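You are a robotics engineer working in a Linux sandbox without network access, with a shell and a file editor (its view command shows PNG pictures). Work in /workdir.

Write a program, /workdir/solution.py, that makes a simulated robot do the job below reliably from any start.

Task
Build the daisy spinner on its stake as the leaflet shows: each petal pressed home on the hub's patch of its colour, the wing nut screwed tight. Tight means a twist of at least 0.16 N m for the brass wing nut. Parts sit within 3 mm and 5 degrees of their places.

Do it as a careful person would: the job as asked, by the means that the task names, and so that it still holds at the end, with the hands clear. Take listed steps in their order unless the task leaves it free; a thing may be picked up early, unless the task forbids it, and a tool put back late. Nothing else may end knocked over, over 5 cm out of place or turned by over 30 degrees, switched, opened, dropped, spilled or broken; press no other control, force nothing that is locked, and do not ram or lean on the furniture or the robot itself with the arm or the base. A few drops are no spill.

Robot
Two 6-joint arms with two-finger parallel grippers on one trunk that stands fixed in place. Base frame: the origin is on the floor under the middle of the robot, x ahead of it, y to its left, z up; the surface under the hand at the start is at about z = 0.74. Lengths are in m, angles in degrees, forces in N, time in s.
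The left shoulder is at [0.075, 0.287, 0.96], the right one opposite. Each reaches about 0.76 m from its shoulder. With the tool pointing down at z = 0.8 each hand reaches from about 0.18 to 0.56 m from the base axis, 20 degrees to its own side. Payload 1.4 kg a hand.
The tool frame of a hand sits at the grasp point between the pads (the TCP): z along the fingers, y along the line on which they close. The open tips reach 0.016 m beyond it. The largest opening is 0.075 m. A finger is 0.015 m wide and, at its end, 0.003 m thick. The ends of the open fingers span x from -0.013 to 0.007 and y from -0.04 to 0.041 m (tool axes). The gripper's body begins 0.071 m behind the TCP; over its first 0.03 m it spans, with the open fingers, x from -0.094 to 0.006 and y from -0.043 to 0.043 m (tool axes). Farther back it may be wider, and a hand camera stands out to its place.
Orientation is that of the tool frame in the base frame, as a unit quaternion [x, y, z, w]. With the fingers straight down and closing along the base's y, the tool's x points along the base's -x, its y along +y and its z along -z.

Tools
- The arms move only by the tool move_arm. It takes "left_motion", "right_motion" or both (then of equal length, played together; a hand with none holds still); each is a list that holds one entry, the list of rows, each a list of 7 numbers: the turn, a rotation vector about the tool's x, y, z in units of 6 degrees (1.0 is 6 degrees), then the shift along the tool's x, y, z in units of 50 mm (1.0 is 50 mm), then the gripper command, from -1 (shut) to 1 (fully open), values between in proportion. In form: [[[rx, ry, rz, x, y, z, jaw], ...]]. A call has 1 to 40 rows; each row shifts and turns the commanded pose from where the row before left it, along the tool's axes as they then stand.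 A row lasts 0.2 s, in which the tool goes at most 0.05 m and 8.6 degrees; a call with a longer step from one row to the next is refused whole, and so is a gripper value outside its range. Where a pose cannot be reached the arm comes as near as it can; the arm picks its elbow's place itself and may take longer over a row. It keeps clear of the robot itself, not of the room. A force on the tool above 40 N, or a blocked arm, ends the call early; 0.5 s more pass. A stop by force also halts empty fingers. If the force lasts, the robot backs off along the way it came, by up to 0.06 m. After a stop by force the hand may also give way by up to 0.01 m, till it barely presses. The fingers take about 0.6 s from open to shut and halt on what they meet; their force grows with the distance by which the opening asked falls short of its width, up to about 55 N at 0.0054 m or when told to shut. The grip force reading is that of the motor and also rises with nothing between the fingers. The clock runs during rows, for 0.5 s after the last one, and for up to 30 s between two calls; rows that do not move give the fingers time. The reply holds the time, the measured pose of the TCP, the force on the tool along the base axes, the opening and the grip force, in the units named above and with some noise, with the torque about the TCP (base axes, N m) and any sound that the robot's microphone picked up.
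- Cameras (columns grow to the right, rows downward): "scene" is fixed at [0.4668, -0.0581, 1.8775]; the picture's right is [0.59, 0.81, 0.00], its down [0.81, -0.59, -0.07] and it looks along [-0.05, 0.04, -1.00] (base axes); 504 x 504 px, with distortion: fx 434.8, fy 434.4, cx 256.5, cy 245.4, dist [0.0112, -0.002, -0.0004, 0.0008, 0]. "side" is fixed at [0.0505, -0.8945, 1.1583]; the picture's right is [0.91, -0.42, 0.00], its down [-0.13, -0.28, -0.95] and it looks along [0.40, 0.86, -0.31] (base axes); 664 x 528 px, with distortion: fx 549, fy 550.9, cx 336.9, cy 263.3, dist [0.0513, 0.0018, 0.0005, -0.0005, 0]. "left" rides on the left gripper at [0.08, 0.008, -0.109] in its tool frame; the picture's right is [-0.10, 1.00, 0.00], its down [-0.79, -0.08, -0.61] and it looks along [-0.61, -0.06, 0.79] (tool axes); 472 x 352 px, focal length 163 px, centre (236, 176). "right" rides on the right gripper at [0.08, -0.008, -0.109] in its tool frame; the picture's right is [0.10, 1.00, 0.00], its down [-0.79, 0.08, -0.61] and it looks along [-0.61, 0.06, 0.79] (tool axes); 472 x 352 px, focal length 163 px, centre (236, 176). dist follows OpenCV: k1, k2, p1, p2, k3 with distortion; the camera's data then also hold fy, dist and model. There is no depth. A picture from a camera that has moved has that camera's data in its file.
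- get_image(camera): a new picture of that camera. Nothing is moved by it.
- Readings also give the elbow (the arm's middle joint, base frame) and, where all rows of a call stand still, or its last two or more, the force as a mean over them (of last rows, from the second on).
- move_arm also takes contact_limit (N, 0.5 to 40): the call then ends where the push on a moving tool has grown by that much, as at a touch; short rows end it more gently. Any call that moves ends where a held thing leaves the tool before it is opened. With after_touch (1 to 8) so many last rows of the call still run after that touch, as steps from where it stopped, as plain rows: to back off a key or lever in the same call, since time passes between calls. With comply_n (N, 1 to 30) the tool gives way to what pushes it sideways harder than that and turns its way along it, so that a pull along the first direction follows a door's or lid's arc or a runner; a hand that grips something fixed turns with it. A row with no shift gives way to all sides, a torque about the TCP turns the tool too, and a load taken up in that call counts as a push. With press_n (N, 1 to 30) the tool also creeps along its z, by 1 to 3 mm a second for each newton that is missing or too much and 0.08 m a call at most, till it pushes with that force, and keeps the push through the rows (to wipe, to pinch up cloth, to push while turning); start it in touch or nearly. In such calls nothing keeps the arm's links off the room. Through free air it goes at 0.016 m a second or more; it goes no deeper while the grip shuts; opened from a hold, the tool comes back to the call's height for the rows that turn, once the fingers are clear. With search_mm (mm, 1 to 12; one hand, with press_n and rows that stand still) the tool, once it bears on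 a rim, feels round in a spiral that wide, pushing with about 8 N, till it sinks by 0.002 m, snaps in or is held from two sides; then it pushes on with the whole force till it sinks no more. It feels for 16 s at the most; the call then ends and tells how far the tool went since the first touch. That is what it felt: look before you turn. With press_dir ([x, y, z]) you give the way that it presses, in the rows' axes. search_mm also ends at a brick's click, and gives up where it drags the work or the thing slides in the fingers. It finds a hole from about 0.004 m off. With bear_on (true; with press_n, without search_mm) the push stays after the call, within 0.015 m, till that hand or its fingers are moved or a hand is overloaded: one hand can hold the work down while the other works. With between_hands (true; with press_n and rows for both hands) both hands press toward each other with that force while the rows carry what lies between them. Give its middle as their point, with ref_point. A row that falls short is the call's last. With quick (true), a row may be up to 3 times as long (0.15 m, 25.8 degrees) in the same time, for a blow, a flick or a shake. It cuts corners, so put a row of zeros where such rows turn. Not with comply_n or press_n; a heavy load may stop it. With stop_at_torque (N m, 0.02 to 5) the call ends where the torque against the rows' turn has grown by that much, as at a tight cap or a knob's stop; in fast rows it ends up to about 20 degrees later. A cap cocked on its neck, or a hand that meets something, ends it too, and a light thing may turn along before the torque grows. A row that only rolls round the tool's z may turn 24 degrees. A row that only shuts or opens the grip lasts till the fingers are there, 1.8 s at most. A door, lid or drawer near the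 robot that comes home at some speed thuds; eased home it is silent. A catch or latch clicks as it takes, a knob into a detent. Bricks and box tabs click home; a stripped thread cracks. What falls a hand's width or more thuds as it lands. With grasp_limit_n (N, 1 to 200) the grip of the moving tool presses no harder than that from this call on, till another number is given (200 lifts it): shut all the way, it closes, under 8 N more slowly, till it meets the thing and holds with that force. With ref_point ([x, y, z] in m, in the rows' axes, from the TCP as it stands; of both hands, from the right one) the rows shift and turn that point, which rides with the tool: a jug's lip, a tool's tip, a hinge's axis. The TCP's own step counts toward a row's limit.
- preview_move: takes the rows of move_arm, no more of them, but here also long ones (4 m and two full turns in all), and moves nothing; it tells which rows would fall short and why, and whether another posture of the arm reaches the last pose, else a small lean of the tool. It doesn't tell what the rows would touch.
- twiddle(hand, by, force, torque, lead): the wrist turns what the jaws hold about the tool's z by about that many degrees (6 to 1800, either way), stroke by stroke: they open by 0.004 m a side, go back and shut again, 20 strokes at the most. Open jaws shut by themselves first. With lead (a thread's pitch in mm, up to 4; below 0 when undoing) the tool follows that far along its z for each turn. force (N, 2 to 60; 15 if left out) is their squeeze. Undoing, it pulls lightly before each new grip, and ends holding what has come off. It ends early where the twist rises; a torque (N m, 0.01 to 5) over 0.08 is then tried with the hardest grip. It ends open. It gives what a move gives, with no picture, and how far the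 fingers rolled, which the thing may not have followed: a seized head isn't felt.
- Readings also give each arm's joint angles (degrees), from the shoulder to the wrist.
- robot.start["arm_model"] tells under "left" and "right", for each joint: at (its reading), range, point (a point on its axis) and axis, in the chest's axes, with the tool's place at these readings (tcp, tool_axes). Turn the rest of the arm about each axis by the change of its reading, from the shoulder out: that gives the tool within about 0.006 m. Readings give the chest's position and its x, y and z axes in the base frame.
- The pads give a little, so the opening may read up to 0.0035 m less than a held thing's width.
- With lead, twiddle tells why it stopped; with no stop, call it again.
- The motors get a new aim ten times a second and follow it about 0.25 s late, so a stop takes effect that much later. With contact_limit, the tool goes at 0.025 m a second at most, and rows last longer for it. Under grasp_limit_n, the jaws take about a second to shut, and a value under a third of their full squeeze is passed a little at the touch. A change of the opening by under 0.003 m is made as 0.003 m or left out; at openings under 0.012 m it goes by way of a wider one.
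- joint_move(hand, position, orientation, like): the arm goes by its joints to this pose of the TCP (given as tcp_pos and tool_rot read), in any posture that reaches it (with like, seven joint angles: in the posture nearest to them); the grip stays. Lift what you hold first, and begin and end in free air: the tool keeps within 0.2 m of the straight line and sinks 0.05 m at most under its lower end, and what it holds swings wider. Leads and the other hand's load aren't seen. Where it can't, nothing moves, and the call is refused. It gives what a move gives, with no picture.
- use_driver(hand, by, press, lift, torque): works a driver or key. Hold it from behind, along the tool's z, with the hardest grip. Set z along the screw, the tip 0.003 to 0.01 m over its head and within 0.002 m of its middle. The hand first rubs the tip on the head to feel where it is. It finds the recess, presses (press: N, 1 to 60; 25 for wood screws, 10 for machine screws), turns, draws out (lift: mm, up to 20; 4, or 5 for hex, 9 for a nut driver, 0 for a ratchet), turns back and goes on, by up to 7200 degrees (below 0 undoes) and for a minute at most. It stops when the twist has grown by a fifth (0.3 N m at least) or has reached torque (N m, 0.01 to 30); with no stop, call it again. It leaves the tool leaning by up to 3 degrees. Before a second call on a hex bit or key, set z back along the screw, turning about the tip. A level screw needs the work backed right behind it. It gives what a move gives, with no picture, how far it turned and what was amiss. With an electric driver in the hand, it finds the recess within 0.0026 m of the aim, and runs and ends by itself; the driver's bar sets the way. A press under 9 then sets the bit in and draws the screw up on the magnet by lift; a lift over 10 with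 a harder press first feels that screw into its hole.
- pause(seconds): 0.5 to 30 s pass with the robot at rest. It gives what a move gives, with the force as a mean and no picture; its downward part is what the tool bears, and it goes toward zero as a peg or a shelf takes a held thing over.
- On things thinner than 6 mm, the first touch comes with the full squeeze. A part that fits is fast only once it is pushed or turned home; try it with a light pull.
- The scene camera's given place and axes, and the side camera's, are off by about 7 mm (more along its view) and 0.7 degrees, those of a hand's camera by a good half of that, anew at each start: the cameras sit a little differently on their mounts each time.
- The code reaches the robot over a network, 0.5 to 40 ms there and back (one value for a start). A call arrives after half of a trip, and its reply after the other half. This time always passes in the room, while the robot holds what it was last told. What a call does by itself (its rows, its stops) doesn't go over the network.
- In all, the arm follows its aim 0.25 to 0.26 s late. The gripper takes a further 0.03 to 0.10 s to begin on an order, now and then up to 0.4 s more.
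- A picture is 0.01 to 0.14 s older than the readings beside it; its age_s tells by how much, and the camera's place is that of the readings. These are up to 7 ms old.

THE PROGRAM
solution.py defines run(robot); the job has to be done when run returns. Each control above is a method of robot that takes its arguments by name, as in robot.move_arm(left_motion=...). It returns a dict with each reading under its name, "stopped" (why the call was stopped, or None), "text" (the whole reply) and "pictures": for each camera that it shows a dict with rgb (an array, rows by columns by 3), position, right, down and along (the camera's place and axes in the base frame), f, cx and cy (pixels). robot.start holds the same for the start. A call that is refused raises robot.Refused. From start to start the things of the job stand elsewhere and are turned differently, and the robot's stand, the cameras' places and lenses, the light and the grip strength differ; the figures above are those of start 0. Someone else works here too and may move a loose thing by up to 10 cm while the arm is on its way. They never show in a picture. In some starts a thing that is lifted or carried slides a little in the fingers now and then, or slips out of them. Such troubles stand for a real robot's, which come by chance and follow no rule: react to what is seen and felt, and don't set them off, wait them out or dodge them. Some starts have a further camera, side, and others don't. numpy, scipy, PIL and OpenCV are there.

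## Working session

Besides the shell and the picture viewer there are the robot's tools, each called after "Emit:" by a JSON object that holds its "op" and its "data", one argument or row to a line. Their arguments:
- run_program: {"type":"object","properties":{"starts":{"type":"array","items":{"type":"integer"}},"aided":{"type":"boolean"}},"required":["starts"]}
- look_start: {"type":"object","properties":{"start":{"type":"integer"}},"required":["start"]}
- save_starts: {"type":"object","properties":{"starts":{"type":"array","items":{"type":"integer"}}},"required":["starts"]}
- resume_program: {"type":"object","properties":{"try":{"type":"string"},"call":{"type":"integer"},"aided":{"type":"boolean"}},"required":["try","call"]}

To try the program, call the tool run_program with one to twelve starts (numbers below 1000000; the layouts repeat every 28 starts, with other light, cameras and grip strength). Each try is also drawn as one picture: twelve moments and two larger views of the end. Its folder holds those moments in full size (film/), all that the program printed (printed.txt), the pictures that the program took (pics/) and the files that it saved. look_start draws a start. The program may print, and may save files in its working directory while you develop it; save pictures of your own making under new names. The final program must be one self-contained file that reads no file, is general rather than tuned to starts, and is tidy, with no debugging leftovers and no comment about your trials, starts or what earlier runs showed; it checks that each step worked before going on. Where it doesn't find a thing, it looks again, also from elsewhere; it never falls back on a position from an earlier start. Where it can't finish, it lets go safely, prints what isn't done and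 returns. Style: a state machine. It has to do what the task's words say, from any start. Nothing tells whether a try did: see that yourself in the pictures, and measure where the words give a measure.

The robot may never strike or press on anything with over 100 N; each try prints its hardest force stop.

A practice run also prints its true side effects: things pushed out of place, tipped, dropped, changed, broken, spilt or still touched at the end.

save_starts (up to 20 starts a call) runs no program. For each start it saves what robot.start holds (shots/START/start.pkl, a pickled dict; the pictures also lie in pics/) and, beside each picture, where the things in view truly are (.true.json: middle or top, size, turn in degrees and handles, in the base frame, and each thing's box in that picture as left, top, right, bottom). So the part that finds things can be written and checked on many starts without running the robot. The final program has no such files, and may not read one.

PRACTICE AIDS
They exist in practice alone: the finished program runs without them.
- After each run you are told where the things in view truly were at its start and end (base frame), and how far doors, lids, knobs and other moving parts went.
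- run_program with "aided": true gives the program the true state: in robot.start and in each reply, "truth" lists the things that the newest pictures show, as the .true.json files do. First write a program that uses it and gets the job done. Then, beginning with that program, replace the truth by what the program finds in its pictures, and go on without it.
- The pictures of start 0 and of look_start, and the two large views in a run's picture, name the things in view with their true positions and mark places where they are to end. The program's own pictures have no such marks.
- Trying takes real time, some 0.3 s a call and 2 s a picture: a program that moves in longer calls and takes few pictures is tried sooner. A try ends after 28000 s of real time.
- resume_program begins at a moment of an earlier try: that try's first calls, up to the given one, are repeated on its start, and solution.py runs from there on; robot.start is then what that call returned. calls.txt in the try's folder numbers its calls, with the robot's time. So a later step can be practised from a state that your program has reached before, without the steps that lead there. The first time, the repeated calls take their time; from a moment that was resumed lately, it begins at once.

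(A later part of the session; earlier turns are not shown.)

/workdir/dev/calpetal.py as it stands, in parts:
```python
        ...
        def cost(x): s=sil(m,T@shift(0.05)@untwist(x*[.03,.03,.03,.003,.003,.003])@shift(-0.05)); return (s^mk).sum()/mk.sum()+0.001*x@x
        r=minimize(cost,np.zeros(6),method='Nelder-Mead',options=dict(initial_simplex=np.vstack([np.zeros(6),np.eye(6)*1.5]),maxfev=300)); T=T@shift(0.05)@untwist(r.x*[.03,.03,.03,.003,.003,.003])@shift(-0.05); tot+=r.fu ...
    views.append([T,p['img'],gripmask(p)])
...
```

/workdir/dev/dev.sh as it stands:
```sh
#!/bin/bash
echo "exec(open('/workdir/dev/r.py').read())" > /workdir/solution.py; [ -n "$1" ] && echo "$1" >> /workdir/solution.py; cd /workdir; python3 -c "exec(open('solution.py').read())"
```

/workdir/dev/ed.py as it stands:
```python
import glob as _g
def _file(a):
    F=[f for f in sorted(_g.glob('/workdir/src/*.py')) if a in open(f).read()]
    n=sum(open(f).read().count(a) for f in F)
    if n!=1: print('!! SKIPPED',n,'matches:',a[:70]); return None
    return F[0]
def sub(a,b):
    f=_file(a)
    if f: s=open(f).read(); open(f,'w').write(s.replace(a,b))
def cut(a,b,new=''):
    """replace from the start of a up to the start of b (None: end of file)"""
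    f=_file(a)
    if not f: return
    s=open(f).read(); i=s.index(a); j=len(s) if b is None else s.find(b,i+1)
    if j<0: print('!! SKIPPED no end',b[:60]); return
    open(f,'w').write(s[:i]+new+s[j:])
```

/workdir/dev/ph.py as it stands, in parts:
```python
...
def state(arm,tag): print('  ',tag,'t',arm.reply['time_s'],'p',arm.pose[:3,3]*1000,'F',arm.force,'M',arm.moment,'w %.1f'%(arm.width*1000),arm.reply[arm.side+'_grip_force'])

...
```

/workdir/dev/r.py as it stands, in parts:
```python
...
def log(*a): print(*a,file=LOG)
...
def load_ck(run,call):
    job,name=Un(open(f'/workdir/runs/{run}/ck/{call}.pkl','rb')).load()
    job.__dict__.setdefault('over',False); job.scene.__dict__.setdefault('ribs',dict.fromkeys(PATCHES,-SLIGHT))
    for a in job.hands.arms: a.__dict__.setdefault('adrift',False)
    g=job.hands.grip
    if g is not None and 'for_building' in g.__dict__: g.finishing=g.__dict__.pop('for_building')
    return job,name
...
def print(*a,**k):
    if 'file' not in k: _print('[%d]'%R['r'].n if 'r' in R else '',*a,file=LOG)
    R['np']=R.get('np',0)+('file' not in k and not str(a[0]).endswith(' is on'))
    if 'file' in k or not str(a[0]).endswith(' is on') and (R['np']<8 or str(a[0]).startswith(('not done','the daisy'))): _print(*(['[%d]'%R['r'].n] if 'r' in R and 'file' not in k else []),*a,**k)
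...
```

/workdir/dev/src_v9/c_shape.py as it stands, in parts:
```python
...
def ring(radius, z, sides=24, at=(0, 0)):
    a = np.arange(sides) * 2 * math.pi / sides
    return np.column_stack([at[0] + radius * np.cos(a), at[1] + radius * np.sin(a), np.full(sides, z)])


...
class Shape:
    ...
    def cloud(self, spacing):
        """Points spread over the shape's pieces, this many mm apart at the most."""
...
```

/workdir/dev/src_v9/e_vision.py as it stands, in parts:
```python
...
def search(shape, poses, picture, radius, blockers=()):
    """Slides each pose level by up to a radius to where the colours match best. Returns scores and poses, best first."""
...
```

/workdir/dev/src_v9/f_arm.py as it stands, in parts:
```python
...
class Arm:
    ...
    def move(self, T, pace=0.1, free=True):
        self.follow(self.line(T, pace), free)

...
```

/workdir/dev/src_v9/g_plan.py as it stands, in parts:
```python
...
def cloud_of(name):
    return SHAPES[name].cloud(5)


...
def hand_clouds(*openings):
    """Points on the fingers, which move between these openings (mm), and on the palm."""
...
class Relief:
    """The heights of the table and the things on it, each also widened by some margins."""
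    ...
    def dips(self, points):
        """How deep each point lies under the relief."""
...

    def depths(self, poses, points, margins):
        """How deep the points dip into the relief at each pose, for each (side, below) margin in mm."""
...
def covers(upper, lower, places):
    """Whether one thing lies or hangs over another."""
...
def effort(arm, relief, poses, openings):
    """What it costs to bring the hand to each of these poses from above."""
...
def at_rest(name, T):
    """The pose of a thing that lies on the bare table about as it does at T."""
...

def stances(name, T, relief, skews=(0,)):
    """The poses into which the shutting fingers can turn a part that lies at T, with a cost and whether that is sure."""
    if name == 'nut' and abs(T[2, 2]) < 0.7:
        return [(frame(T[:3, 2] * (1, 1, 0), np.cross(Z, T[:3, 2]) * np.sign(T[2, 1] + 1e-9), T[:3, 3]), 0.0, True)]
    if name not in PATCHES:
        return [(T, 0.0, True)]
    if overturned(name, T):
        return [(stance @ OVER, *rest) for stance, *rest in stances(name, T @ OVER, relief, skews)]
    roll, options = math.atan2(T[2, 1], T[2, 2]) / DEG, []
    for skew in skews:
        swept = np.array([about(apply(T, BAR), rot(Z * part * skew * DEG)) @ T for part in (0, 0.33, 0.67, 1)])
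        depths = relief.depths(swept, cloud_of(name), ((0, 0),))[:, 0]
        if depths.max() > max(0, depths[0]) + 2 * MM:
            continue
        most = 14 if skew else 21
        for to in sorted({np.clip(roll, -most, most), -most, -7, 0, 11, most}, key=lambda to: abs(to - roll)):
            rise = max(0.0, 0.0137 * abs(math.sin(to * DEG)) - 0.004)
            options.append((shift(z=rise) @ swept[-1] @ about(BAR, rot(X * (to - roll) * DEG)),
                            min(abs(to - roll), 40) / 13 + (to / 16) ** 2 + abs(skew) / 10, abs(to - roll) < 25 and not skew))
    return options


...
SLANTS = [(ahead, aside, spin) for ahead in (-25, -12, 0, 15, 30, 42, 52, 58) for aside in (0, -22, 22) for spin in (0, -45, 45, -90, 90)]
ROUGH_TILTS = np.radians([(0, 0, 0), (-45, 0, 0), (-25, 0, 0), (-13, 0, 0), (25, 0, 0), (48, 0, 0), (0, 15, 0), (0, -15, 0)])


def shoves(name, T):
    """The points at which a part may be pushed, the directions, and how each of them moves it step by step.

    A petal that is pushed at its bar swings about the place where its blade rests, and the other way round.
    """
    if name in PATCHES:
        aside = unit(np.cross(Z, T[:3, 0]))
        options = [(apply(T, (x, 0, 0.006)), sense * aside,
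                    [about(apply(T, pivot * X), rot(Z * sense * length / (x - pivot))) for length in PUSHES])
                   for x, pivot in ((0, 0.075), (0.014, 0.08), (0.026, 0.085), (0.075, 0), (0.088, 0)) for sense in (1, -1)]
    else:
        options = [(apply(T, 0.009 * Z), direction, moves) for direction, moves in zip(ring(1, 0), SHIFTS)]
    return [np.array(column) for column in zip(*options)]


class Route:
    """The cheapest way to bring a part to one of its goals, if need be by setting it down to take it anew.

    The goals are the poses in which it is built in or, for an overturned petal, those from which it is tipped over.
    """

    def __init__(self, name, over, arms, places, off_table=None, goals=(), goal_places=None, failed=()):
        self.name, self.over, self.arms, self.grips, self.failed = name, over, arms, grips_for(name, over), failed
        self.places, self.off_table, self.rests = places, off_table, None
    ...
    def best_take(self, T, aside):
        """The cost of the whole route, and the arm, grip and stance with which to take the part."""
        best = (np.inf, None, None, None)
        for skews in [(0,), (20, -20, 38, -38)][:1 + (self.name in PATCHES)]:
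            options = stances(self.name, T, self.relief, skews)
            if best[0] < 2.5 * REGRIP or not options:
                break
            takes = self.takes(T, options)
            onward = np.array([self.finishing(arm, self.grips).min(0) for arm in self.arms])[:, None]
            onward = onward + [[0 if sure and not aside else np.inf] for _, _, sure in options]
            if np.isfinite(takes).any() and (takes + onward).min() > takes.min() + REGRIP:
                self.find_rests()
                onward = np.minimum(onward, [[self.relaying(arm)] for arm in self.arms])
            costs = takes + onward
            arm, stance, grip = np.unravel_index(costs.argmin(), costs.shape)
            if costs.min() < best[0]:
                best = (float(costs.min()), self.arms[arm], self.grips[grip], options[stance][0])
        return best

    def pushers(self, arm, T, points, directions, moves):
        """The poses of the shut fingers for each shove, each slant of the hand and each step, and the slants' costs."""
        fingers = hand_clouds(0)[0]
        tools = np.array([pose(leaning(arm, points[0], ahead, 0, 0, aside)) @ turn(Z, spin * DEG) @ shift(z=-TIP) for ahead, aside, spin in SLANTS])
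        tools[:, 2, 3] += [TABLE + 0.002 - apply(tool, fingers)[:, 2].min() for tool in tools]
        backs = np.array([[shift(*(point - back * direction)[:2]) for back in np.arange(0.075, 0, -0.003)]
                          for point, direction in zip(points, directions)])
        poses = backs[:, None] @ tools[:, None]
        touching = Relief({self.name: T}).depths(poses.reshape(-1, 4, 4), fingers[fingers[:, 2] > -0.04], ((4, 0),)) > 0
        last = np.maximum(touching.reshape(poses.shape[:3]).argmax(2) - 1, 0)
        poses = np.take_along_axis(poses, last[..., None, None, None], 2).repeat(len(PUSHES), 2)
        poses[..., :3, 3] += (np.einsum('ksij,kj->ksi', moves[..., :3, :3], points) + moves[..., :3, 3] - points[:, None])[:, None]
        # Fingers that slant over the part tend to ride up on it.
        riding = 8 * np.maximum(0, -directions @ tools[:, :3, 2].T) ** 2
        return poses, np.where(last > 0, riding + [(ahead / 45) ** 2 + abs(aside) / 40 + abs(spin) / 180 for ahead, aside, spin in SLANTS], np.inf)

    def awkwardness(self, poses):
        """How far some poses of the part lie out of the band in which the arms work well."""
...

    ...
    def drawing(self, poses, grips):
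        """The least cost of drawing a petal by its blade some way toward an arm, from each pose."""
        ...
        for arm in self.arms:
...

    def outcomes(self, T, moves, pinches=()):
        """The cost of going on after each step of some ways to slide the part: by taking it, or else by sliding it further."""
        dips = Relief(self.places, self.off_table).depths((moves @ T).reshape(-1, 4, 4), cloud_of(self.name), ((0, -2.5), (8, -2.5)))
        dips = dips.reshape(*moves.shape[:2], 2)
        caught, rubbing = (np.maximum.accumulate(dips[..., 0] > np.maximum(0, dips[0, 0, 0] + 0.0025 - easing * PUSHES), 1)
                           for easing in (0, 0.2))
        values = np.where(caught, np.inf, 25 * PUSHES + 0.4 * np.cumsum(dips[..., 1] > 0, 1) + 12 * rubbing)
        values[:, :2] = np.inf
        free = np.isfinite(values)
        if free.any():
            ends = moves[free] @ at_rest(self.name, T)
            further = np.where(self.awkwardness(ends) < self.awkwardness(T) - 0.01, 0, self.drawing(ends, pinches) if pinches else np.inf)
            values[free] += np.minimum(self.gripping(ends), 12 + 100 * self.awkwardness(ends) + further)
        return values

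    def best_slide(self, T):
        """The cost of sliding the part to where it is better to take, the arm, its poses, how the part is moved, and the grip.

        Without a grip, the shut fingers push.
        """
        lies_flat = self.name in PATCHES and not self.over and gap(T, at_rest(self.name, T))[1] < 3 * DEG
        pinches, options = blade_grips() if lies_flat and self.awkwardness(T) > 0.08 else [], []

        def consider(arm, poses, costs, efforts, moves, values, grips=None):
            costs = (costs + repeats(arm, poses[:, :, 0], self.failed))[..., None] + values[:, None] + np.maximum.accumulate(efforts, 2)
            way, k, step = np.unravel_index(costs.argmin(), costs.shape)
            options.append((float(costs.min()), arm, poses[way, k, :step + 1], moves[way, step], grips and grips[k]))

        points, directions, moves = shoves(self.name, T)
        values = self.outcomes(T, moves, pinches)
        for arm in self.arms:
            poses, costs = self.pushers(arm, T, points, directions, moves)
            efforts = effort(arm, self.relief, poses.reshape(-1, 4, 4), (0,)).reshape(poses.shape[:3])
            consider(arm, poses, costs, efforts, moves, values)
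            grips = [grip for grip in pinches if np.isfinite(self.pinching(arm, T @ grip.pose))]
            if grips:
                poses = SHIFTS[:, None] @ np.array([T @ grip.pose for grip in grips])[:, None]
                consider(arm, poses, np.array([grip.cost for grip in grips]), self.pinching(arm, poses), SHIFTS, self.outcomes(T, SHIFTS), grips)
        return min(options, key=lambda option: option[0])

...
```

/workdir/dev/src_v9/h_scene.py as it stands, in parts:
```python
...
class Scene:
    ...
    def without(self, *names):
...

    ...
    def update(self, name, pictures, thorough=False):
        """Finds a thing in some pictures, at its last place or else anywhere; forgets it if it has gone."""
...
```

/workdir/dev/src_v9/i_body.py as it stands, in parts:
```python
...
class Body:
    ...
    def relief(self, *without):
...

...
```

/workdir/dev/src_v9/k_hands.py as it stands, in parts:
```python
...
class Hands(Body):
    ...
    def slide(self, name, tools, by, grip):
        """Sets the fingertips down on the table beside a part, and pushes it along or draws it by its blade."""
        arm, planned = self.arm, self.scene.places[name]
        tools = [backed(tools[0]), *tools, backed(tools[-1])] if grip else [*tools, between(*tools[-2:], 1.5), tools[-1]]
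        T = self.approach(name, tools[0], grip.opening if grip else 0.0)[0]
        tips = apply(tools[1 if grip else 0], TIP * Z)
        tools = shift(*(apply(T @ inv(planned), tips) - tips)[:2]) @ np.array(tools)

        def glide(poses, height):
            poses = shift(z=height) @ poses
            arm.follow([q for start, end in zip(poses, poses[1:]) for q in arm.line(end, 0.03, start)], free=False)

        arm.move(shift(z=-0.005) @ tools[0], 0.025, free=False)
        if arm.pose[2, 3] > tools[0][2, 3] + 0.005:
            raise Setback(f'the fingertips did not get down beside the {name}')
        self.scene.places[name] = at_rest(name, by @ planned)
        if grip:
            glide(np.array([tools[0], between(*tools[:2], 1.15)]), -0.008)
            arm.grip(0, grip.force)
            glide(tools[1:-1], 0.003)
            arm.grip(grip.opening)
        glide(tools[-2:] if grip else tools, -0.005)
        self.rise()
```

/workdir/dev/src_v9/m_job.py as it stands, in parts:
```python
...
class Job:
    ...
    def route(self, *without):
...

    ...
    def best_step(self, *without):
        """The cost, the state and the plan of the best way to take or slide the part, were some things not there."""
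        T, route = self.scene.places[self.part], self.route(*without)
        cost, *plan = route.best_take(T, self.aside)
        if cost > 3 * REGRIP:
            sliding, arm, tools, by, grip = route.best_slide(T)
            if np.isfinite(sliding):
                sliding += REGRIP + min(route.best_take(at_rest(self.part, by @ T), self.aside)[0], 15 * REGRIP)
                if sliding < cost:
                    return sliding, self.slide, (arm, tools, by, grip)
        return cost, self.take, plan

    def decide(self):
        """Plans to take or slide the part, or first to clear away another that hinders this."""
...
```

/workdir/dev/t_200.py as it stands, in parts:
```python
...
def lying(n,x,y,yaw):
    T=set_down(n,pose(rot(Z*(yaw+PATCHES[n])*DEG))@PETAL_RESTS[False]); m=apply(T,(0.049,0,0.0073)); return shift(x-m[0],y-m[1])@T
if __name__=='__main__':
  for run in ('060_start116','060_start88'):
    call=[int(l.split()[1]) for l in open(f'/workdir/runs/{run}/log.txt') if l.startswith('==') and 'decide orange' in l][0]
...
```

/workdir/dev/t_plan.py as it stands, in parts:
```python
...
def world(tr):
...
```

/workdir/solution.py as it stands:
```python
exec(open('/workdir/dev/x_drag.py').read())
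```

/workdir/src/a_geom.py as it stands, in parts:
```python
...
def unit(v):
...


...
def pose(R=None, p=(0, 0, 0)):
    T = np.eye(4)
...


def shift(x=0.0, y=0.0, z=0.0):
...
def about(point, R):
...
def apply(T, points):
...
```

Emit:
{"op": "run_program", "data": {
  "starts": [4,14,8,12,13,6],
  "aided": true
}}

```text
start 4: the program ran to its end; ended at 263 s after 214 calls; force stops 0; side effects: none; picture: runs/066_start4/film.png
truly, at the start (base frame, m): spinner hub middle [0.521, 0.204, 0.752], turned 99.0 degrees; daisy centre middle [0.621, 0.105, 0.748], turned 5.0 degrees; red petal middle [0.416, -0.342, 0.758], turned 171.0 degrees; orange petal middle [0.729, -0.022, 0.748], turned 137.0 degrees; yellow petal middle [0.291, -0.197, 0.748], turned 121.0 degrees; green petal middle [0.369, -0.001, 0.748], turned -84.0 degrees; blue petal middle [0.552, -0.192, 0.748], turned -8.0 degrees; purple petal middle [0.665, 0.119, 0.748], turned 3.0 degrees; brass wing nut middle [0.414, 0.167, 0.748], turned -14.0 degrees; spinner stake middle [0.465, 0.03, 0.787], turned -135.0 degrees; right petal rack middle [0.403, -0.269, 0.754], turned -129.0 degrees
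truly, at the end (base frame, m): spinner hub middle [0.521, 0.204, 0.752], turned 99.0 degrees; daisy centre middle [0.621, 0.105, 0.748], turned 5.0 degrees; red petal middle [0.414, -0.338, 0.757], turned 166.0 degrees; orange petal middle [0.728, -0.021, 0.748], turned 136.0 degrees; yellow petal middle [0.291, -0.197, 0.748], turned 121.0 degrees; green petal middle [0.369, -0.001, 0.748], turned -84.0 degrees; blue petal middle [0.546, -0.191, 0.748], turned -8.0 degrees; purple petal middle [0.666, 0.118, 0.748], turned 2.0 degrees; brass wing nut middle [0.417, 0.166, 0.748], turned -17.0 degrees; spinner stake middle [0.465, 0.03, 0.787], turned -135.0 degrees; clay pot middle [0.382, -0.707, 0.777], turned -135.0 degrees; left petal rack middle [0.742, 0.142, 0.754], turned 35.0 degrees; right petal rack middle [0.401, -0.269, 0.754], turned -130.0 degrees
blu z8 x60.0 (15, 0, 0) F3.5 dir-80 along 2/50 across 0 dz 0 yaw 0
blu z8 x0 (30, 0, 0) F1.0 dir-50 along 4/50 across 0 dz 0 yaw 0
ora z8 x60.0 (58, 0, 90) F2.0 dir-60 along 1/50 across 0 dz 0 yaw -1
red z18 x60.0 (0, 0, 0) F2.0 dir-5 along 3/50 across -3 dz -1 yaw -5
pur z8 x22.0 (42, 0, -90) F3.5 dir-3 along 1/50 across 0 dz 0 yaw -1
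nut z8 x (0, 0, 0) F1.0 dir-15 along 3/50 across 1 dz 0 yaw -3

start 14: the program ran to its end; ended at 282 s after 218 calls; force stops 0; side effects: none; picture: runs/066_start14/film.png
truly, at the start (base frame, m): spinner hub middle [0.351, 0.3, 0.752], turned 54.0 degrees; daisy centre middle [0.365, -0.057, 0.748], turned -101.0 degrees; red petal middle [0.323, -0.069, 0.748], turned 116.0 degrees; orange petal middle [0.684, 0.106, 0.748], turned 165.0 degrees; yellow petal middle [0.399, -0.237, 0.76], turned -106.0 degrees; green petal middle [0.554, 0.404, 0.75], turned 108.0 degrees; blue petal middle [0.544, -0.267, 0.75], turned 77.0 degrees; purple petal middle [0.546, 0.143, 0.748], turned 67.0 degrees; brass wing nut middle [0.538, -0.077, 0.748], turned 49.0 degrees; right petal rack middle [0.413, -0.195, 0.754], turned -92.0 degrees; spinner stake middle [0.458, 0.05, 0.787], turned -90.0 degrees; left petal rack middle [0.543, 0.305, 0.754], turned 101.0 degrees
truly, at the end (base frame, m): spinner hub middle [0.381, 0.32, 0.752], turned 54.0 degrees; daisy centre middle [0.368, -0.057, 0.748], turned -100.0 degrees; red petal middle [0.324, -0.068, 0.749], turned 108.0 degrees; orange petal middle [0.682, 0.106, 0.748], turned 158.0 degrees; yellow petal middle [0.399, -0.239, 0.76], turned -105.0 degrees; green petal middle [0.552, 0.406, 0.75], turned 108.0 degrees; blue petal middle [0.544, -0.267, 0.75], turned 77.0 degrees; purple petal middle [0.548, 0.141, 0.748], turned 68.0 degrees; brass wing nut middle [0.538, -0.077, 0.748], turned 49.0 degrees; left petal rack middle [0.543, 0.305, 0.754], turned 101.0 degrees; spinner stake middle [0.458, 0.05, 0.787], turned -90.0 degrees
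pur z8 x0 (15, 0, 0) F3.5 dir82 along 0/50 across 0 dz 0 yaw 1
pur z8 x0 (15, 0, 0) F1.0 dir53 along -1/50 across -3 dz 0 yaw 0
gre z10 x22.0 (15, 0, 0) F1.0 dir-135 along 3/50 across -1 dz 0 yaw 0
ora z8 x85.0 (42, 0, -45) F1.0 dir-74 along 2/50 across 1 dz 0 yaw -7
red z8 x0 (0, 0, 0) F2.0 dir-146 along 0/50 across 1 dz 1 yaw -8
hub z12 x (0, 0, 0) F2.0 dir-23 along 36/50 across 2 dz 0 yaw 0

start 8: the program ran to its end; ended at 307 s after 226 calls; force stops 0; side effects: none; picture: runs/066_start8/film.png
truly, at the start (base frame, m): spinner hub middle [0.35, 0.201, 0.752], turned -98.0 degrees; daisy centre middle [0.427, 0.002, 0.748], turned 167.0 degrees; red petal middle [0.394, -0.033, 0.748], turned 176.0 degrees; orange petal middle [0.674, 0.215, 0.748], turned -96.0 degrees; yellow petal middle [0.354, -0.222, 0.754], turned 57.0 degrees; green petal middle [0.361, 0.387, 0.751], turned -28.0 degrees; blue petal middle [0.581, -0.201, 0.75], turned -27.0 degrees; purple petal middle [0.497, 0.358, 0.771], turned 136.0 degrees; brass wing nut middle [0.668, 0.125, 0.748], turned -47.0 degrees; spinner stake middle [0.458, 0.1, 0.787], turned -90.0 degrees; right petal rack middle [0.444, -0.164, 0.754], turned -74.0 degrees; left petal rack middle [0.496, 0.35, 0.754], turned 76.0 degrees
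truly, at the end (base frame, m): spinner hub middle [0.35, 0.201, 0.752], turned -98.0 degrees; daisy centre middle [0.427, 0.002, 0.748], turned 167.0 degrees; red petal middle [0.394, -0.033, 0.748], turned 178.0 degrees; orange petal middle [0.671, 0.215, 0.748], turned -96.0 degrees; yellow petal middle [0.354, -0.222, 0.754], turned 57.0 degrees; green petal middle [0.361, 0.387, 0.751], turned -28.0 degrees; blue petal middle [0.579, -0.207, 0.748], turned -34.0 degrees; purple petal middle [0.482, 0.361, 0.759], turned 122.0 degrees; brass wing nut middle [0.655, 0.145, 0.748], turned -50.0 degrees; spinner stake middle [0.458, 0.1, 0.787], turned -90.0 degrees; left petal rack middle [0.496, 0.35, 0.754], turned 76.0 degrees; daisy spinner leaflet middle [0.882, 0.044, 0.873], turned -91.0 degrees; right petal rack middle [0.444, -0.164, 0.754], turned -74.0 degrees
ora z8 x22.0 (42, 0, 0) F1.0 dir-158 along 4/50 across 2 dz 0 yaw 0
ora z8 x85.0 (52, 0, 0) F3.5 dir-172 along -0/50 across -1 dz 0 yaw 0
blu z10 x85.0 (15, 0, 0) F2.0 dir19 along 6/50 across 3 dz -2 yaw -7
pur z31 x60.0 (15, 0, 0) F1.0 dir132 along 11/50 across -10 dz -12 yaw -14
red z8 x22.0 (0, 0, 0) F3.5 dir78 along 0/50 across 0 dz 0 yaw 2
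nut z8 x (42, 0, -45) F1.0 dir-164 along 21/50 across -11 dz 0 yaw -3

start 12: the program ran to its end; ended at 283 s after 215 calls; force stops 0; side effects: none; picture: runs/066_start12/film.png
truly, at the start (base frame, m): spinner hub middle [0.399, 0.327, 0.752], turned 101.0 degrees; daisy centre middle [0.305, -0.279, 0.748], turned 94.0 degrees; red petal middle [0.588, -0.064, 0.748], turned 75.0 degrees; orange petal middle [0.334, 0.145, 0.748], turned -141.0 degrees; yellow petal middle [0.406, -0.325, 0.754], turned -178.0 degrees; green petal middle [0.453, -0.085, 0.748], turned 141.0 degrees; blue petal middle [0.527, -0.342, 0.749], turned -46.0 degrees; purple petal middle [0.633, 0.128, 0.749], turned -1.0 degrees; brass wing nut middle [0.33, -0.097, 0.748], turned -179.0 degrees; right petal rack middle [0.486, -0.26, 0.754], turned -94.0 degrees; spinner stake middle [0.408, 0.0, 0.787], turned -90.0 degrees; left petal rack middle [0.509, 0.186, 0.754], turned 100.0 degrees
truly, at the end (base frame, m): spinner hub middle [0.399, 0.327, 0.752], turned 101.0 degrees; daisy centre middle [0.308, -0.282, 0.748], turned 94.0 degrees; red petal middle [0.589, -0.067, 0.748], turned 78.0 degrees; orange petal middle [0.334, 0.145, 0.748], turned -141.0 degrees; yellow petal middle [0.406, -0.325, 0.754], turned -178.0 degrees; green petal middle [0.454, -0.086, 0.748], turned 142.0 degrees; blue petal middle [0.525, -0.34, 0.748], turned -51.0 degrees; purple petal middle [0.636, 0.137, 0.748], turned 3.0 degrees; brass wing nut middle [0.33, -0.097, 0.748], turned -179.0 degrees; right petal rack middle [0.486, -0.26, 0.754], turned -94.0 degrees; spinner stake middle [0.408, 0.0, 0.787], turned -90.0 degrees
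pur z9 x22.0 (30, 0, 0) F1.0 dir170 along 8/50 across -7 dz -1 yaw 0
pur z8 x0 (30, 0, 0) F3.5 dir132 along -1/50 across 2 dz 0 yaw 4
red z8 x22.0 (30, 0, 0) F3.5 dir149 along 1/50 across 3 dz 0 yaw 3
blu z9 x85.0 (0, 0, 0) F3.5 dir51 along -1/50 across -3 dz -1 yaw -5
gre z8 x60.0 (15, 0, 0) F2.0 dir54 along 1/50 across -1 dz 0 yaw 1
cen z8 x (0, 0, 0) F1.0 dir-45 along 4/50 across 0 dz 0 yaw 0

start 13: the program ran to its end; ended at 302 s after 223 calls; force stops 0; side effects: none; picture: runs/066_start13/film.png
truly, at the start (base frame, m): spinner hub middle [0.595, 0.125, 0.752], turned -92.0 degrees; daisy centre middle [0.247, -0.085, 0.748], turned 26.0 degrees; red petal middle [0.296, -0.058, 0.75], turned -112.0 degrees; orange petal middle [0.278, 0.21, 0.748], turned -94.0 degrees; yellow petal middle [0.428, -0.206, 0.761], turned 176.0 degrees; green petal middle [0.421, 0.306, 0.771], turned -72.0 degrees; blue petal middle [0.6, -0.297, 0.748], turned 102.0 degrees; purple petal middle [0.479, 0.324, 0.771], turned 168.0 degrees; brass wing nut middle [0.434, 0.145, 0.748], turned 58.0 degrees; spinner stake middle [0.358, 0.05, 0.787], turned -90.0 degrees; right petal rack middle [0.505, -0.191, 0.754], turned -92.0 degrees; left petal rack middle [0.483, 0.316, 0.754], turned 108.0 degrees
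truly, at the end (base frame, m): spinner hub middle [0.595, 0.125, 0.752], turned -92.0 degrees; daisy centre middle [0.247, -0.085, 0.748], turned 26.0 degrees; red petal middle [0.296, -0.058, 0.75], turned -112.0 degrees; orange petal middle [0.278, 0.21, 0.748], turned -94.0 degrees; yellow petal middle [0.427, -0.206, 0.76], turned 177.0 degrees; green petal middle [0.415, 0.304, 0.77], turned -67.0 degrees; blue petal middle [0.6, -0.297, 0.748], turned 102.0 degrees; purple petal middle [0.496, 0.342, 0.771], turned -150.0 degrees; brass wing nut middle [0.416, 0.166, 0.748], turned 57.0 degrees; spinner stake middle [0.358, 0.05, 0.787], turned -90.0 degrees; left petal rack middle [0.483, 0.318, 0.754], turned 108.0 degrees; right petal rack middle [0.505, -0.191, 0.754], turned -92.0 degrees
pur z31 x85.0 (15, 0, 0) F3.5 dir-79 along 18/50 across 3 dz 0 yaw 48
pur z31 x0 (15, 0, 0) F3.5 dir-81 along 8/50 across -1 dz 0 yaw -6
yel z21 x22.0 (0, 0, 0) F2.0 dir-100 along 1/50 across -0 dz -1 yaw 1
gre z31 x60.0 (0, 0, 0) F2.0 dir86 along 8/50 across 1 dz -1 yaw 5
red z10 x22.0 (0, 0, 0) F3.5 dir97 along 0/50 across 0 dz 0 yaw 0
nut z8 x (0, 0, 0) F3.5 dir76 along 28/50 across -2 dz 0 yaw -1

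start 6: the program ran to its end; ended at 273 s after 199 calls; force stops 0; side effects: none; picture: runs/066_start6/film.png
truly, at the start (base frame, m): spinner hub middle [0.388, 0.053, 0.752], turned 1.0 degrees; daisy centre middle [0.534, -0.163, 0.748], turned 122.0 degrees; red petal middle [0.459, -0.336, 0.752], turned 40.0 degrees; orange petal middle [0.577, -0.014, 0.748], turned 158.0 degrees; yellow petal middle [0.373, -0.146, 0.748], turned -4.0 degrees; green petal middle [0.3, 0.211, 0.748], turned -83.0 degrees; blue petal middle [0.539, -0.176, 0.763], turned 72.0 degrees; purple petal middle [0.438, 0.258, 0.756], turned 143.0 degrees; brass wing nut middle [0.299, 0.058, 0.748], turned -136.0 degrees; right petal rack middle [0.335, -0.332, 0.754], turned -83.0 degrees; spinner stake middle [0.358, -0.05, 0.787], turned -90.0 degrees; left petal rack middle [0.419, 0.199, 0.754], turned 99.0 degrees
truly, at the end (base frame, m): spinner hub middle [0.388, 0.053, 0.752], turned 1.0 degrees; daisy centre middle [0.534, -0.165, 0.748], turned 122.0 degrees; red petal middle [0.46, -0.337, 0.752], turned 39.0 degrees; orange petal middle [0.576, -0.013, 0.748], turned 159.0 degrees; yellow petal middle [0.373, -0.146, 0.748], turned -4.0 degrees; green petal middle [0.3, 0.211, 0.748], turned -83.0 degrees; blue petal middle [0.537, -0.162, 0.764], turned 93.0 degrees; purple petal middle [0.439, 0.258, 0.756], turned 148.0 degrees; brass wing nut middle [0.299, 0.058, 0.748], turned -136.0 degrees; spinner stake middle [0.358, -0.05, 0.787], turned -90.0 degrees; right petal rack middle [0.335, -0.332, 0.754], turned -83.0 degrees; daisy spinner leaflet middle [0.774, 0.032, 0.873], turned -92.0 degrees; left petal rack middle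 [0.419, 0.199, 0.754], turned 99.0 degrees
blu z23 x0 (15, 0, 0) F2.0 dir-146 along 6/50 across -16 dz 1 yaw 21
blu z24 x60.0 (15, 0, 0) F2.0 dir-77 along 3/50 across 1 dz 0 yaw 0
red z12 x0 (0, 0, 0) F1.0 dir-85 along 1/50 across 0 dz 0 yaw -1
pur z16 x60.0 (0, 0, 0) F2.0 dir7 along 0/50 across -1 dz 0 yaw 5
ora z8 x22.0 (42, 0, 0) F1.0 dir-97 along 1/50 across 0 dz 0 yaw 1
centre no drag
```

```bash
cd /workdir; dev/dev.sh; grep -h "sight \(red\|orange\|yellow\|green\|blue\|purple\)" runs/064_*/log.txt | head -3; python3 - <<'P'
import re,glob,numpy as np
zs=[]
for f in glob.glob('/workdir/runs/06[04]_*/log.txt'):
    last=None; L=open(f).read().split('\n')
    for i,l in enumerate(L):
        m=re.search(r'sight (red|orange|yellow|green|blue|purple) \[(.*?)\] -> \[(.*?)\]',l)
        if m:
            a=np.array(m[2].split(),float); b=np.array(m[3].split(),float)
            if abs(a[5]-741.6)<0.05 and abs(a[2]+13)<0.05: last=True
            if last and not any('sight' in x for x in L[i+1:i+3]): zs.append((b[5]-741.6,b[3])); last=None
zs=np.array(zs); print(len(zs),np.percentile(zs[:,0],[0,2,10,50,90,98,100]).round(1))
P
grep -h -A6 "^==.* slide " runs/06[04]_*/log.txt | grep down | head -30
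```

```text
   [68] sight orange [ 89.8  -1.4  -0.2 439.4 256.  763.5] -> [ 88.6  -0.1  -0.  437.4 255.8 764.2] 
   [70] sight orange [ 88.6  -0.1  -0.  437.4 255.8 764.2] -> [ 88.6   0.1  -0.  437.4 255.8 764.4] 
   [72] sight orange [ 88.6   0.1  -0.  437.4 255.8 764.4] -> [ 88.4  -0.7   1.  437.  255.9 764.1] 
204 [-4.4 -3.4 -1.7  0.2  3.6  7.7 12.4]
   [111] down miss [3.  0.4 5.2] F[-2. -2.  1.]
   [156] down miss [ 1.1 -0.7  5. ] F[-2.  1.  3.]
   [174] down miss [0.2 0.5 3.2] F[-3.  1.  1.]
   [113] down miss [3.  0.8 6.5] F[-1. -0.  1.]
   [160] down miss [ 2.7 -2.5  5.9] F[-3.  1.  1.]
   [178] down miss [ 1.1 -1.3  4.5] F[-2.  1.  2.]
   [86] down miss [ 2.5 -0.5  6.2] F[-2. -0. -0.]
   [141] down miss [1.3 0.3 5.6] F[-1. -0. -0.]
   [113] down miss [ 1.  -0.8  4.7] F[-1.  0.  1.]
   [163] down miss [ 2.7 -1.3  5.2] F[-1. -0.  0.]
   [115] down miss [0.2 0.2 4. ] F[-1.  0.  4.]
```

```bash
cd /workdir && cat > dev/t_stuck.py <<'P'
"""t_stuck.py mode first last [n]: planning-only test of petals dropped by racks (mode rack) or parts moved (mode move)"""
head_=open('/workdir/dev/t_200.py').read().split("\nif __name__")[0]; exec(head_)
from scipy.optimize import minimize
def settle_on(name,T,relief):
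    m=np.array([0.04,0,0.0065]); c=apply(T,m); cloud=SHAPES[name].cloud(2.5); R0=T[:3,:3]
    def at(v):
        R=R0@rot(X*v[0]); R=rot(unit(np.cross(Z,R[:,0]))*v[1])@R; P=pose(R,c-R@m); return shift(z=relief.dips(apply(P,cloud)).max())@P
    r=minimize(lambda v:apply(at(v),m)[2]*1000,[0,0],method='Nelder-Mead',options=dict(initial_simplex=[[0,0],[0.2,0],[0,0.1]],xatol=0.003,fatol=0.01))
    return at(r.x)
def make(layout):
    job,_=load_ck('060_start116',103); W=world(TR[layout]); W.setdefault('leaflet',W['stake']@shift(0.2))
    sc=job.scene; sc.places.clear(); sc.places.update(W); sc.off_table=CELL_PLACES[...,0]<0.2; job.failed=[]; job.aside=False; job.waiting=[]; job.moved_aside=[]
    for a in job.hands.arms: a.error=USUAL_ERROR.copy(); a.stretch=0.003
    return job
def simulate(job,n,verbose=False):
    sc=job.scene; out=[]; job.part=n; job.handlings=0
    for _ in range(7):
        try: state=job.decide()
        except Setback as e: return out+['NONE']
        if state.__name__=='study':
            out.append('clear '+job.part); del sc.places[job.part]; job.part=n; job.aside=False; job.waiting=[]
            if n in PATCHES: sc.places[n]=settle_on(n,sc.places[n],Relief(sc.without(n)))
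            continue
        if state.__name__=='take': return out+['take%.0f'%job.route().best_take(sc.places[n],False)[0]]
        arm,tools,by,g=job.plan; T=sc.places[n]; job.failed.append((arm,tools[0]))
        out.append('%s%s%s n%d'%('pinch' if g else 'push',(apply(inv(T)@tools[0],TIP*Z)*1000).round()[:2].astype(int),'^'*int(apply(tools[0],hand_clouds(0)[0])[:,2].min()>TABLE+0.009 and not g),len(tools)))
        sc.places[n]=settle_on(n,by@T,Relief(sc.without(n))) if n in PATCHES else at_rest(n,by@T)
    return out+['LOOP']
if __name__=='__main__':
  mode,first,last,count=sys.argv[1],*map(int,sys.argv[2:5]); bad=tot=0
  for layout in range(first,last):
    rng=np.random.default_rng(layout); W=make(layout).scene.places
    for k in range(count):
        job=make(layout); sc=job.scene
        if mode=='rack':
            on=[n for n in PATCHES if n in W and W[n][2,3]>TABLE+0.019 and abs(W[n][2,1])<0.05 and abs(W[n][2,0])<0.05]
            if not on: continue
            n=on[rng.integers(len(on))]; T=W[n]@shift(rng.normal()*0.012,rng.choice([-1,1])*rng.uniform(0.011,0.028))@about(BAR,rot(Z*rng.normal()*12*DEG))@about(BAR,rot(X*rng.choice([-13,-13,-40,20,160])*DEG))
        else:
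            n=ORDER[rng.integers(9)]
            for _ in range(50):
                T=shift(*rng.uniform(0.05,0.1)*ring(1,0)[rng.integers(24)])@at_rest(n,W[n])
                if Relief(sc.without(n),sc.off_table).depths(T[None],cloud_of(n),((2,0),))[0,0]<0.0005: break
        for other in ORDER[:ORDER.index(n)]:
            if mode=='rack': sc.places.pop(other,None)
        job.spinner.built=[]
        if n in PATCHES: T=settle_on(n,T,Relief(sc.without(n)))
        sc.places[n]=T; t0=time.time(); out=simulate(job,n); tot+=1; bad+=out[-1] in('NONE','LOOP')
        if len(out)>1 or out[-1][0]!='t' or float(out[-1][4:])>30: print(layout,k,n,ypr(T).round().astype(int),*out,'%.0fs'%(time.time()-t0),flush=True)
  print('bad',bad,'of',tot)
P
(timeout 550 python3 dev/t_stuck.py rack 0 14 6 > /tmp/a1.txt 2>&1 &); timeout 550 python3 dev/t_stuck.py rack 14 28 6 > /tmp/a2.txt 2>&1; sleep 20; cat /tmp/a1.txt /tmp/a2.txt | cut -c1-150
```

```text
0 5 purple [ 76   0 -10 496 205 749] NONE 1s
1 4 orange [ 87  -1   5 441 269 749] NONE 1s
11 1 orange [  84   -5 -174  530  202  761] NONE 2s
bad 3 of 48
19 2 red [ -76    1  -48  432 -150  754] NONE 2s
20 0 green [107  -2   3 239 256 751] NONE 1s
20 2 green [ 95  -1  -5 243 241 749] NONE 1s
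bad 3 of 42
```

```bash
cd /workdir && (timeout 400 python3 dev/t_stuck.py move 0 28 6 > /tmp/m0.txt 2>&1 &) ; sleep 8; python3 - <<'P'
exec(open('/workdir/dev/ed.py').read())
cut('def shoves(name, T):','class Route:','''def shoves(name, T):
    """The points at which a part may be pushed, the directions, how each of them moves it step by step, and their costs.

    A petal that is pushed at its bar swings about the place where its blade rests, and the other way round. Pushed at
    one of its ends it tends to veer off.
    """
    def straight(point, direction, cost):
        return point, direction, [shift(*length * direction) for length in PUSHES], cost

    if name in PATCHES:
        aside = unit(np.cross(Z, T[:3, 0]))
        options = [(apply(T, (x, 0, 0.006)), sense * aside,
                    [about(apply(T, pivot * X), rot(Z * sense * length / (x - pivot))) for length in PUSHES], 0)
                   for x, pivot in ((0, 0.075), (0.014, 0.08), (0.026, 0.085), (0.075, 0), (0.088, 0)) for sense in (1, -1)]
        options += [straight(apply(T, (x, 0, 0.006)), rot(Z * (angle + veer) * DEG) @ aside, 2 * REGRIP)
                    for x, angle in ((-0.008, -90), (0.1, 90)) for veer in (-12, 0, 12)]
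    else:
        options = [straight(apply(T, 0.009 * Z), direction, 0) for direction in ring(1, 0)]
    return [np.array(column) for column in zip(*options)]


''')
sub('''    def pushers(self, arm, T, points, directions, moves):
        """The poses of the shut fingers for each shove, each slant of the hand and each step, and the slants' costs."""''',
'''    def pushers(self, arm, T, points, directions, moves, level):
        """The poses of the shut fingers at a level for each shove, each slant of the hand and each step, and the slants' costs."""''')
sub("tools[:, 2, 3] += [TABLE + 0.002 - apply","tools[:, 2, 3] += [TABLE + level - apply")
sub('''ROUGH_TILTS =''','''# The fingertips' heights as they push: down on the table, or clear of a rack's board.
BOARD = 0.0073
ON_TABLE, OVER_BOARD = 0.002, BOARD + 0.005
ROUGH_TILTS =''')
sub('''    def outcomes(self, T, moves, pinches=()):''','''    def landed(self, T, moves):
        """Where the part comes to lie after some moves: on the table, or on the board that it has not left."""
        rest = at_rest(self.name, T)
        height = np.clip((apply(T, SHAPES[self.name].middle) - apply(rest, SHAPES[self.name].middle))[2], 0, BOARD)
        ends = moves @ rest
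        ends[:, 2, 3] += np.clip(self.relief.depths(ends, cloud_of(self.name), ((0, 0),))[:, 0], 0, height)
        return ends

    def outcomes(self, T, moves, pinches=()):''')
sub('''            ends = moves[free] @ at_rest(self.name, T)
            further = np.where(self.awkwardness(ends) < self.awkwardness(T) - 0.01, 0, self.drawing(ends, pinches) if pinches else np.inf)
''','''            ends = self.landed(T, moves[free])
            further = np.where(self.awkwardness(ends) < self.awkwardness(T) - 0.01, 0, self.drawing(ends, pinches) if pinches else np.inf)
            further = np.minimum(further, 2 * LAST_RESORT - 200 * np.broadcast_to(PUSHES, free.shape)[free])
''')
sub("gap(T, at_rest(self.name, T))[1] < 3 * DEG","gap(T, at_rest(self.name, T))[1] < 10 * DEG")
cut('''        points, directions, moves = shoves(self.name, T)
''','''            grips = [grip for grip in pinches if''','''        points, directions, moves, doubts = shoves(self.name, T)
        values = self.outcomes(T, moves, pinches) + doubts[:, None]
        raised = apply(T, cloud_of(self.name))[:, 2].mean() > TABLE + OVER_BOARD
        for arm in self.arms:
            for level in (ON_TABLE, OVER_BOARD)[:1 + raised]:
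                poses, costs = self.pushers(arm, T, points, directions, moves, level)
                efforts = effort(arm, self.relief, poses.reshape(-1, 4, 4), (0,)).reshape(poses.shape[:3])
                consider(arm, poses, costs + REGRIP * (level == OVER_BOARD), efforts, moves, values)
''')
sub('''        T, route = self.scene.places[self.part], self.route(*without)
''','''        T, route = self.scene.places[self.part], self.route(*without)
        if any(covers(self.part, other, self.scene.places) for other in without):
            T = route.landed(T, np.eye(4)[None])[0]
''')
sub("route.best_take(at_rest(self.part, by @ T), self.aside)[0]","route.best_take(route.landed(T, by[None])[0], self.aside)[0]")
# off-centre grips
sub('''def stances(name, T, relief, skews=(0,)):''','''def stances(name, T, relief, skews=((0, 0),)):''')
sub('''with a cost and whether that is sure."""
    if name == 'nut' and abs''','''with a cost and whether that is sure.

    A skew is an angle (degrees) by which they swing a petal about its bar, and a way (mm) by which they shift it aside.
    """
    if name == 'nut' and abs''')
sub('''    for skew in skews:
        swept = np.array([about(apply(T, BAR), rot(Z * part * skew * DEG)) @ T for part in (0, 0.33, 0.67, 1)])
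''','''    for skew, way in skews:
        aside = way * MM * unit(np.cross(Z, T[:3, 0]))
        swept = np.array([shift(*part * aside) @ about(apply(T, BAR), rot(Z * part * skew * DEG)) @ T for part in (0, 0.33, 0.67, 1)])
''')
sub("+ abs(skew) / 10, abs(to - roll)","+ abs(skew) / 10 + 2 * abs(way), abs(to - roll)")
sub("for skews in [(0,), (20, -20, 38, -38)][:1 + (self.name in PATCHES)]:","for skews in SKEWS[:1 + 2 * (self.name in PATCHES)]:")
sub('''def stances(name, T, relief, skews=((0, 0),)):''','''SKEWS = ([(0, 0)], [(angle, 0) for angle in (20, -20, 38, -38)], [(0, 2.5), (0, -2.5)])


def stances(name, T, relief, skews=SKEWS[0]):''')
sub('''            if best[0] < 2.5 * REGRIP or not options:
                break
''','''            if best[0] < 2.5 * REGRIP or not options:
                continue
''')
sub('''        arm.move(shift(z=-0.005) @ tools[0], 0.025, free=False)
''','''        sinking = 0.005 if grip or apply(tools[0], hand_clouds(0)[0])[:, 2].min() < TABLE + BOARD else 0.0
        arm.move(shift(z=-sinking) @ tools[0], 0.025, free=False)
''')
sub("glide(tools[-2:] if grip else tools, -0.005)","glide(tools[-2:] if grip else tools, -sinking)")
P
sleep 300; cat /tmp/m0.txt | cut -c1-170
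```

```text
9 0 red [-122    0   -9  695  -30  741] push[75 39] n7 take16 11s
15 5 orange [ 61   0  -9 694  83 741] push[  0 -33] n3 push[75 33] n3 push[  0 -26] n3 take13 13s
```

```bash
cd /workdir && sleep 60; cat /tmp/m0.txt | cut -c1-170; cat > dev/t_201.py <<'P'
exec(open('/workdir/dev/t_stuck.py').read().split("\nif __name__")[0])
for dy in (0,0.002,0.004,-0.002):
  for dx in (0,0.012):
    job=make(5); sc=job.scene; K=sc.places['first rack']
    T=settle_on('orange',shift(*K[:3,:3]@(dx,dy,0))@lying('orange',0.622,0.298,-7),Relief(sc.without('orange')))
    sc.places['orange']=T; t0=time.time(); print(dx,dy,ypr(inv(K)@T).round(),simulate(job,'orange'),'%.0fs'%(time.time()-t0),flush=True)
for pitch in (0,3,6):
    job=make(4); sc=job.scene; del sc.places['centre'],sc.places['blue']
    sc.places['orange']=T=lying('orange',0.691,0.014,57)@about(np.array([-0.012,0,0]),rot(-Y*pitch*DEG)); print(ypr(T).round(),simulate(job,'orange'),flush=True)
P
timeout 500 python3 dev/t_201.py
```

```text
9 0 red [-122    0   -9  695  -30  741] push[75 39] n7 take16 11s
15 5 orange [ 61   0  -9 694  83 741] push[  0 -33] n3 push[75 33] n3 push[  0 -26] n3 take13 13s
0 0 [ -4.   3.   0. -51. -82.  10.] ['take14'] 7s
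0.012 0 [ -4.   4.   1. -39. -81.  10.] ['take15'] 6s
0 0.002 [ -4.   3.   3. -51. -79.  10.] ['take20'] 7s
0.012 0.002 [ -4.   3.   3. -39. -79.  10.] ['push[88 33]^ n3', 'take14'] 14s
0 0.004 [ -4.   0.   2. -51. -77.   8.] ['push[88 33]^ n6', 'take10'] 14s
0.012 0.004 [ -4.   2.   3. -39. -77.   9.] ['push[144   9] n4', 'take8'] 14s
0 -0.002 [ -4.   4.   0. -51. -84.  10.] ['take14'] 5s
0.012 -0.002 [ -4.   4.  -0. -39. -84.  10.] ['take14'] 5s
[117.   0. -13. 715. -29. 742.] ['pinch[84  3] n10', 'take12']
[118.  -3. -13. 715. -29. 742.] ['pinch[85  4] n7', 'take15']
[118.  -6. -13. 714. -29. 743.] ['pinch[84  4] n6', 'take16']
```

```bash
cd /workdir && (timeout 560 python3 dev/t_stuck.py rack 0 14 14 > /tmp/a1.txt 2>&1 &); timeout 560 python3 dev/t_stuck.py rack 14 28 14 > /tmp/a2.txt 2>&1; sleep 10; cat /tmp/a1.txt /tmp/a2.txt | cut -c1-150; sed -n 376,400p runs/065_start201/calls.txt | tr '\n' '|'
```

```text
0 5 purple [ 76   0 -10 496 205 749] push[153  13] n4 take6 5s
5 7 orange [ 52   2   5 593 271 750] push[144   9] n4 take8 21s
8 6 purple [ 79  -3   1 502 305 749] push[140   9] n3 take8 18s
8 13 purple [ 76  -4   0 497 294 748] push[165   0] n3 take2 2s
9 12 green [ 87  -4   5 474 389 749] push[13 71] n3 take4 6s
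11 1 orange [  84   -5 -174  530  202  761] push[139  -6] n3 take11 13s
19 11 purple [ 83  -2  -3 519 271 749] push[88 48]^ n3 take11 19s
20 2 green [ 95  -1  -5 243 241 749] push[157   1] n4 take1 3s
24 9 green [  81   -6 -178  368  321  761] push[  0 -72]^ n3 take8 11s
bad 0 of 98
376 610.5 s get_image|377 611.0 s preview_move|378 616.5 s move_arm|379 616.6 s get_image|380 616.8 s preview_move|381 623.2 s move_arm|382 623.2 s get_image|383 626.9 s preview_move|384 632.4 s move_arm|385 632.5 s get_image|386 633.0 s preview_move|387 638.5 s move_arm|388 638.6 s get_image|389 638.8 s preview_move|390 645.1 s move_arm|391 645.2 s get_image|392 648.7 s preview_move|393 654.2 s move_arm|394 654.2 s get_image|395 654.7 s preview_move|396 660.3 s move_arm|397 660.3 s get_image|398 660.5 s preview_move|399 666.9 s move_arm|400 666.9 s get_image|
```

```bash
cd /workdir && sed -n 325,356p runs/065_start201/calls.txt | tr '\n' '|'; python3 - <<'P'
import glob
n=0
P
ls runs/065_start201/pics/*.png | awk -F/ '{print $NF}' | grep -n "380_scene"; grep get_image runs/065_start201/calls.txt | awk '{print NR+4, $0}' | sed -n 88,110p | tr '\n' '|'
```

```text
325 511.1 s move_arm|326 511.1 s get_image|327 512.5 s move_arm|328 512.5 s get_image|329 514.3 s move_arm|330 514.3 s get_image|331 515.3 s move_arm|332 515.3 s get_image|333 516.3 s move_arm|334 516.3 s get_image|335 517.3 s move_arm|336 519.1 s move_arm|337 521.6 s move_arm|338 521.7 s preview_move|339 527.0 s move_arm|340 527.1 s get_image|341 527.9 s preview_move|342 533.4 s move_arm|343 533.4 s get_image|344 533.7 s preview_move|345 540.0 s move_arm|346 540.0 s get_image|347 542.8 s preview_move|348 548.4 s move_arm|349 548.4 s get_image|350 549.0 s preview_move|351 554.6 s move_arm|352 554.6 s get_image|353 554.8 s preview_move|354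 561.2 s move_arm|355 561.2 s get_image|356 564.4 s preview_move|106:380_scene.png
92 281 461.1 s get_image|93 288 467.9 s get_image|94 294 473.6 s get_image|95 297 474.9 s get_image|96 306 481.5 s get_image|97 309 483.5 s get_image|98 317 493.7 s get_image|99 320 497.6 s get_image|100 323 503.8 s get_image|101 326 511.1 s get_image|102 328 512.5 s get_image|103 330 514.3 s get_image|104 332 515.3 s get_image|105 334 516.3 s get_image|106 340 527.1 s get_image|107 343 533.4 s get_image|108 346 540.0 s get_image|109 349 548.4 s get_image|110 352 554.6 s get_image|111 355 561.2 s get_image|112 358 570.0 s get_image|113 361 576.1 s get_image|114 364 582.7 s get_image|
```

```bash
cd /workdir && dev/dev.sh "_fs=Job.find_stake
def find_stake(job):
    r=_fs(job); job.spinner.built=['hub','yellow']; job.spinner.put_hub(pose(rot(Z*124*DEG),apply(job.scene.places['stake'],LEVELS['hub']*Z))); return r
Job.find_stake=find_stake
STOP=lambda job,state: 'orange' in job.spinner.built and state.__name__=='choose'"
```

```text
(no output)
```

Emit:
{"op": "resume_program", "data": {
  "try": "065_start201",
  "call": 340,
  "aided": true
}}

```text
start 201: the program ran to its end; ended at 731 s after 151 calls; force stops 0; side effects: none; picture: runs/067_start201/film.png
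truly, at the start (base frame, m): spinner hub middle [0.376, 0.385, 0.752], turned -170.0 degrees; daisy centre middle [0.332, 0.004, 0.748], turned 20.0 degrees; red petal middle [0.386, 0.001, 0.75], turned 140.0 degrees; orange petal middle [0.61, 0.319, 0.771], turned -3.0 degrees; yellow petal middle [0.363, -0.247, 0.749], turned -10.0 degrees; green petal middle [0.505, 0.387, 0.771], turned -123.0 degrees; blue petal middle [0.615, 0.002, 0.748], turned 106.0 degrees; purple petal middle [0.556, 0.354, 0.771], turned 117.0 degrees; brass wing nut middle [0.558, 0.155, 0.748], turned -81.0 degrees; right petal rack middle [0.442, -0.155, 0.754], turned -101.0 degrees; spinner stake middle [0.457, 0.1, 0.787], turned -90.0 degrees; left petal rack middle [0.552, 0.346, 0.754], turned 57.0 degrees
truly, at the end (base frame, m): spinner hub middle [0.571, 0.101, 0.788], turned 123.0 degrees; daisy centre middle [0.332, 0.004, 0.748], turned 20.0 degrees; red petal middle [0.386, 0.001, 0.75], turned 140.0 degrees; orange petal middle [0.494, 0.098, 0.793], turned 123.0 degrees; yellow petal middle [0.537, 0.032, 0.792], turned 122.0 degrees; green petal middle [0.506, 0.385, 0.771], turned -121.0 degrees; blue petal middle [0.376, 0.212, 0.748], turned -120.0 degrees; purple petal middle [0.557, 0.353, 0.771], turned 119.0 degrees; brass wing nut middle [0.554, 0.009, 0.748], turned -145.0 degrees
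[151] not done: not built in are red, purple, blue, green, centre, nut
cpu 28 mem 189
```

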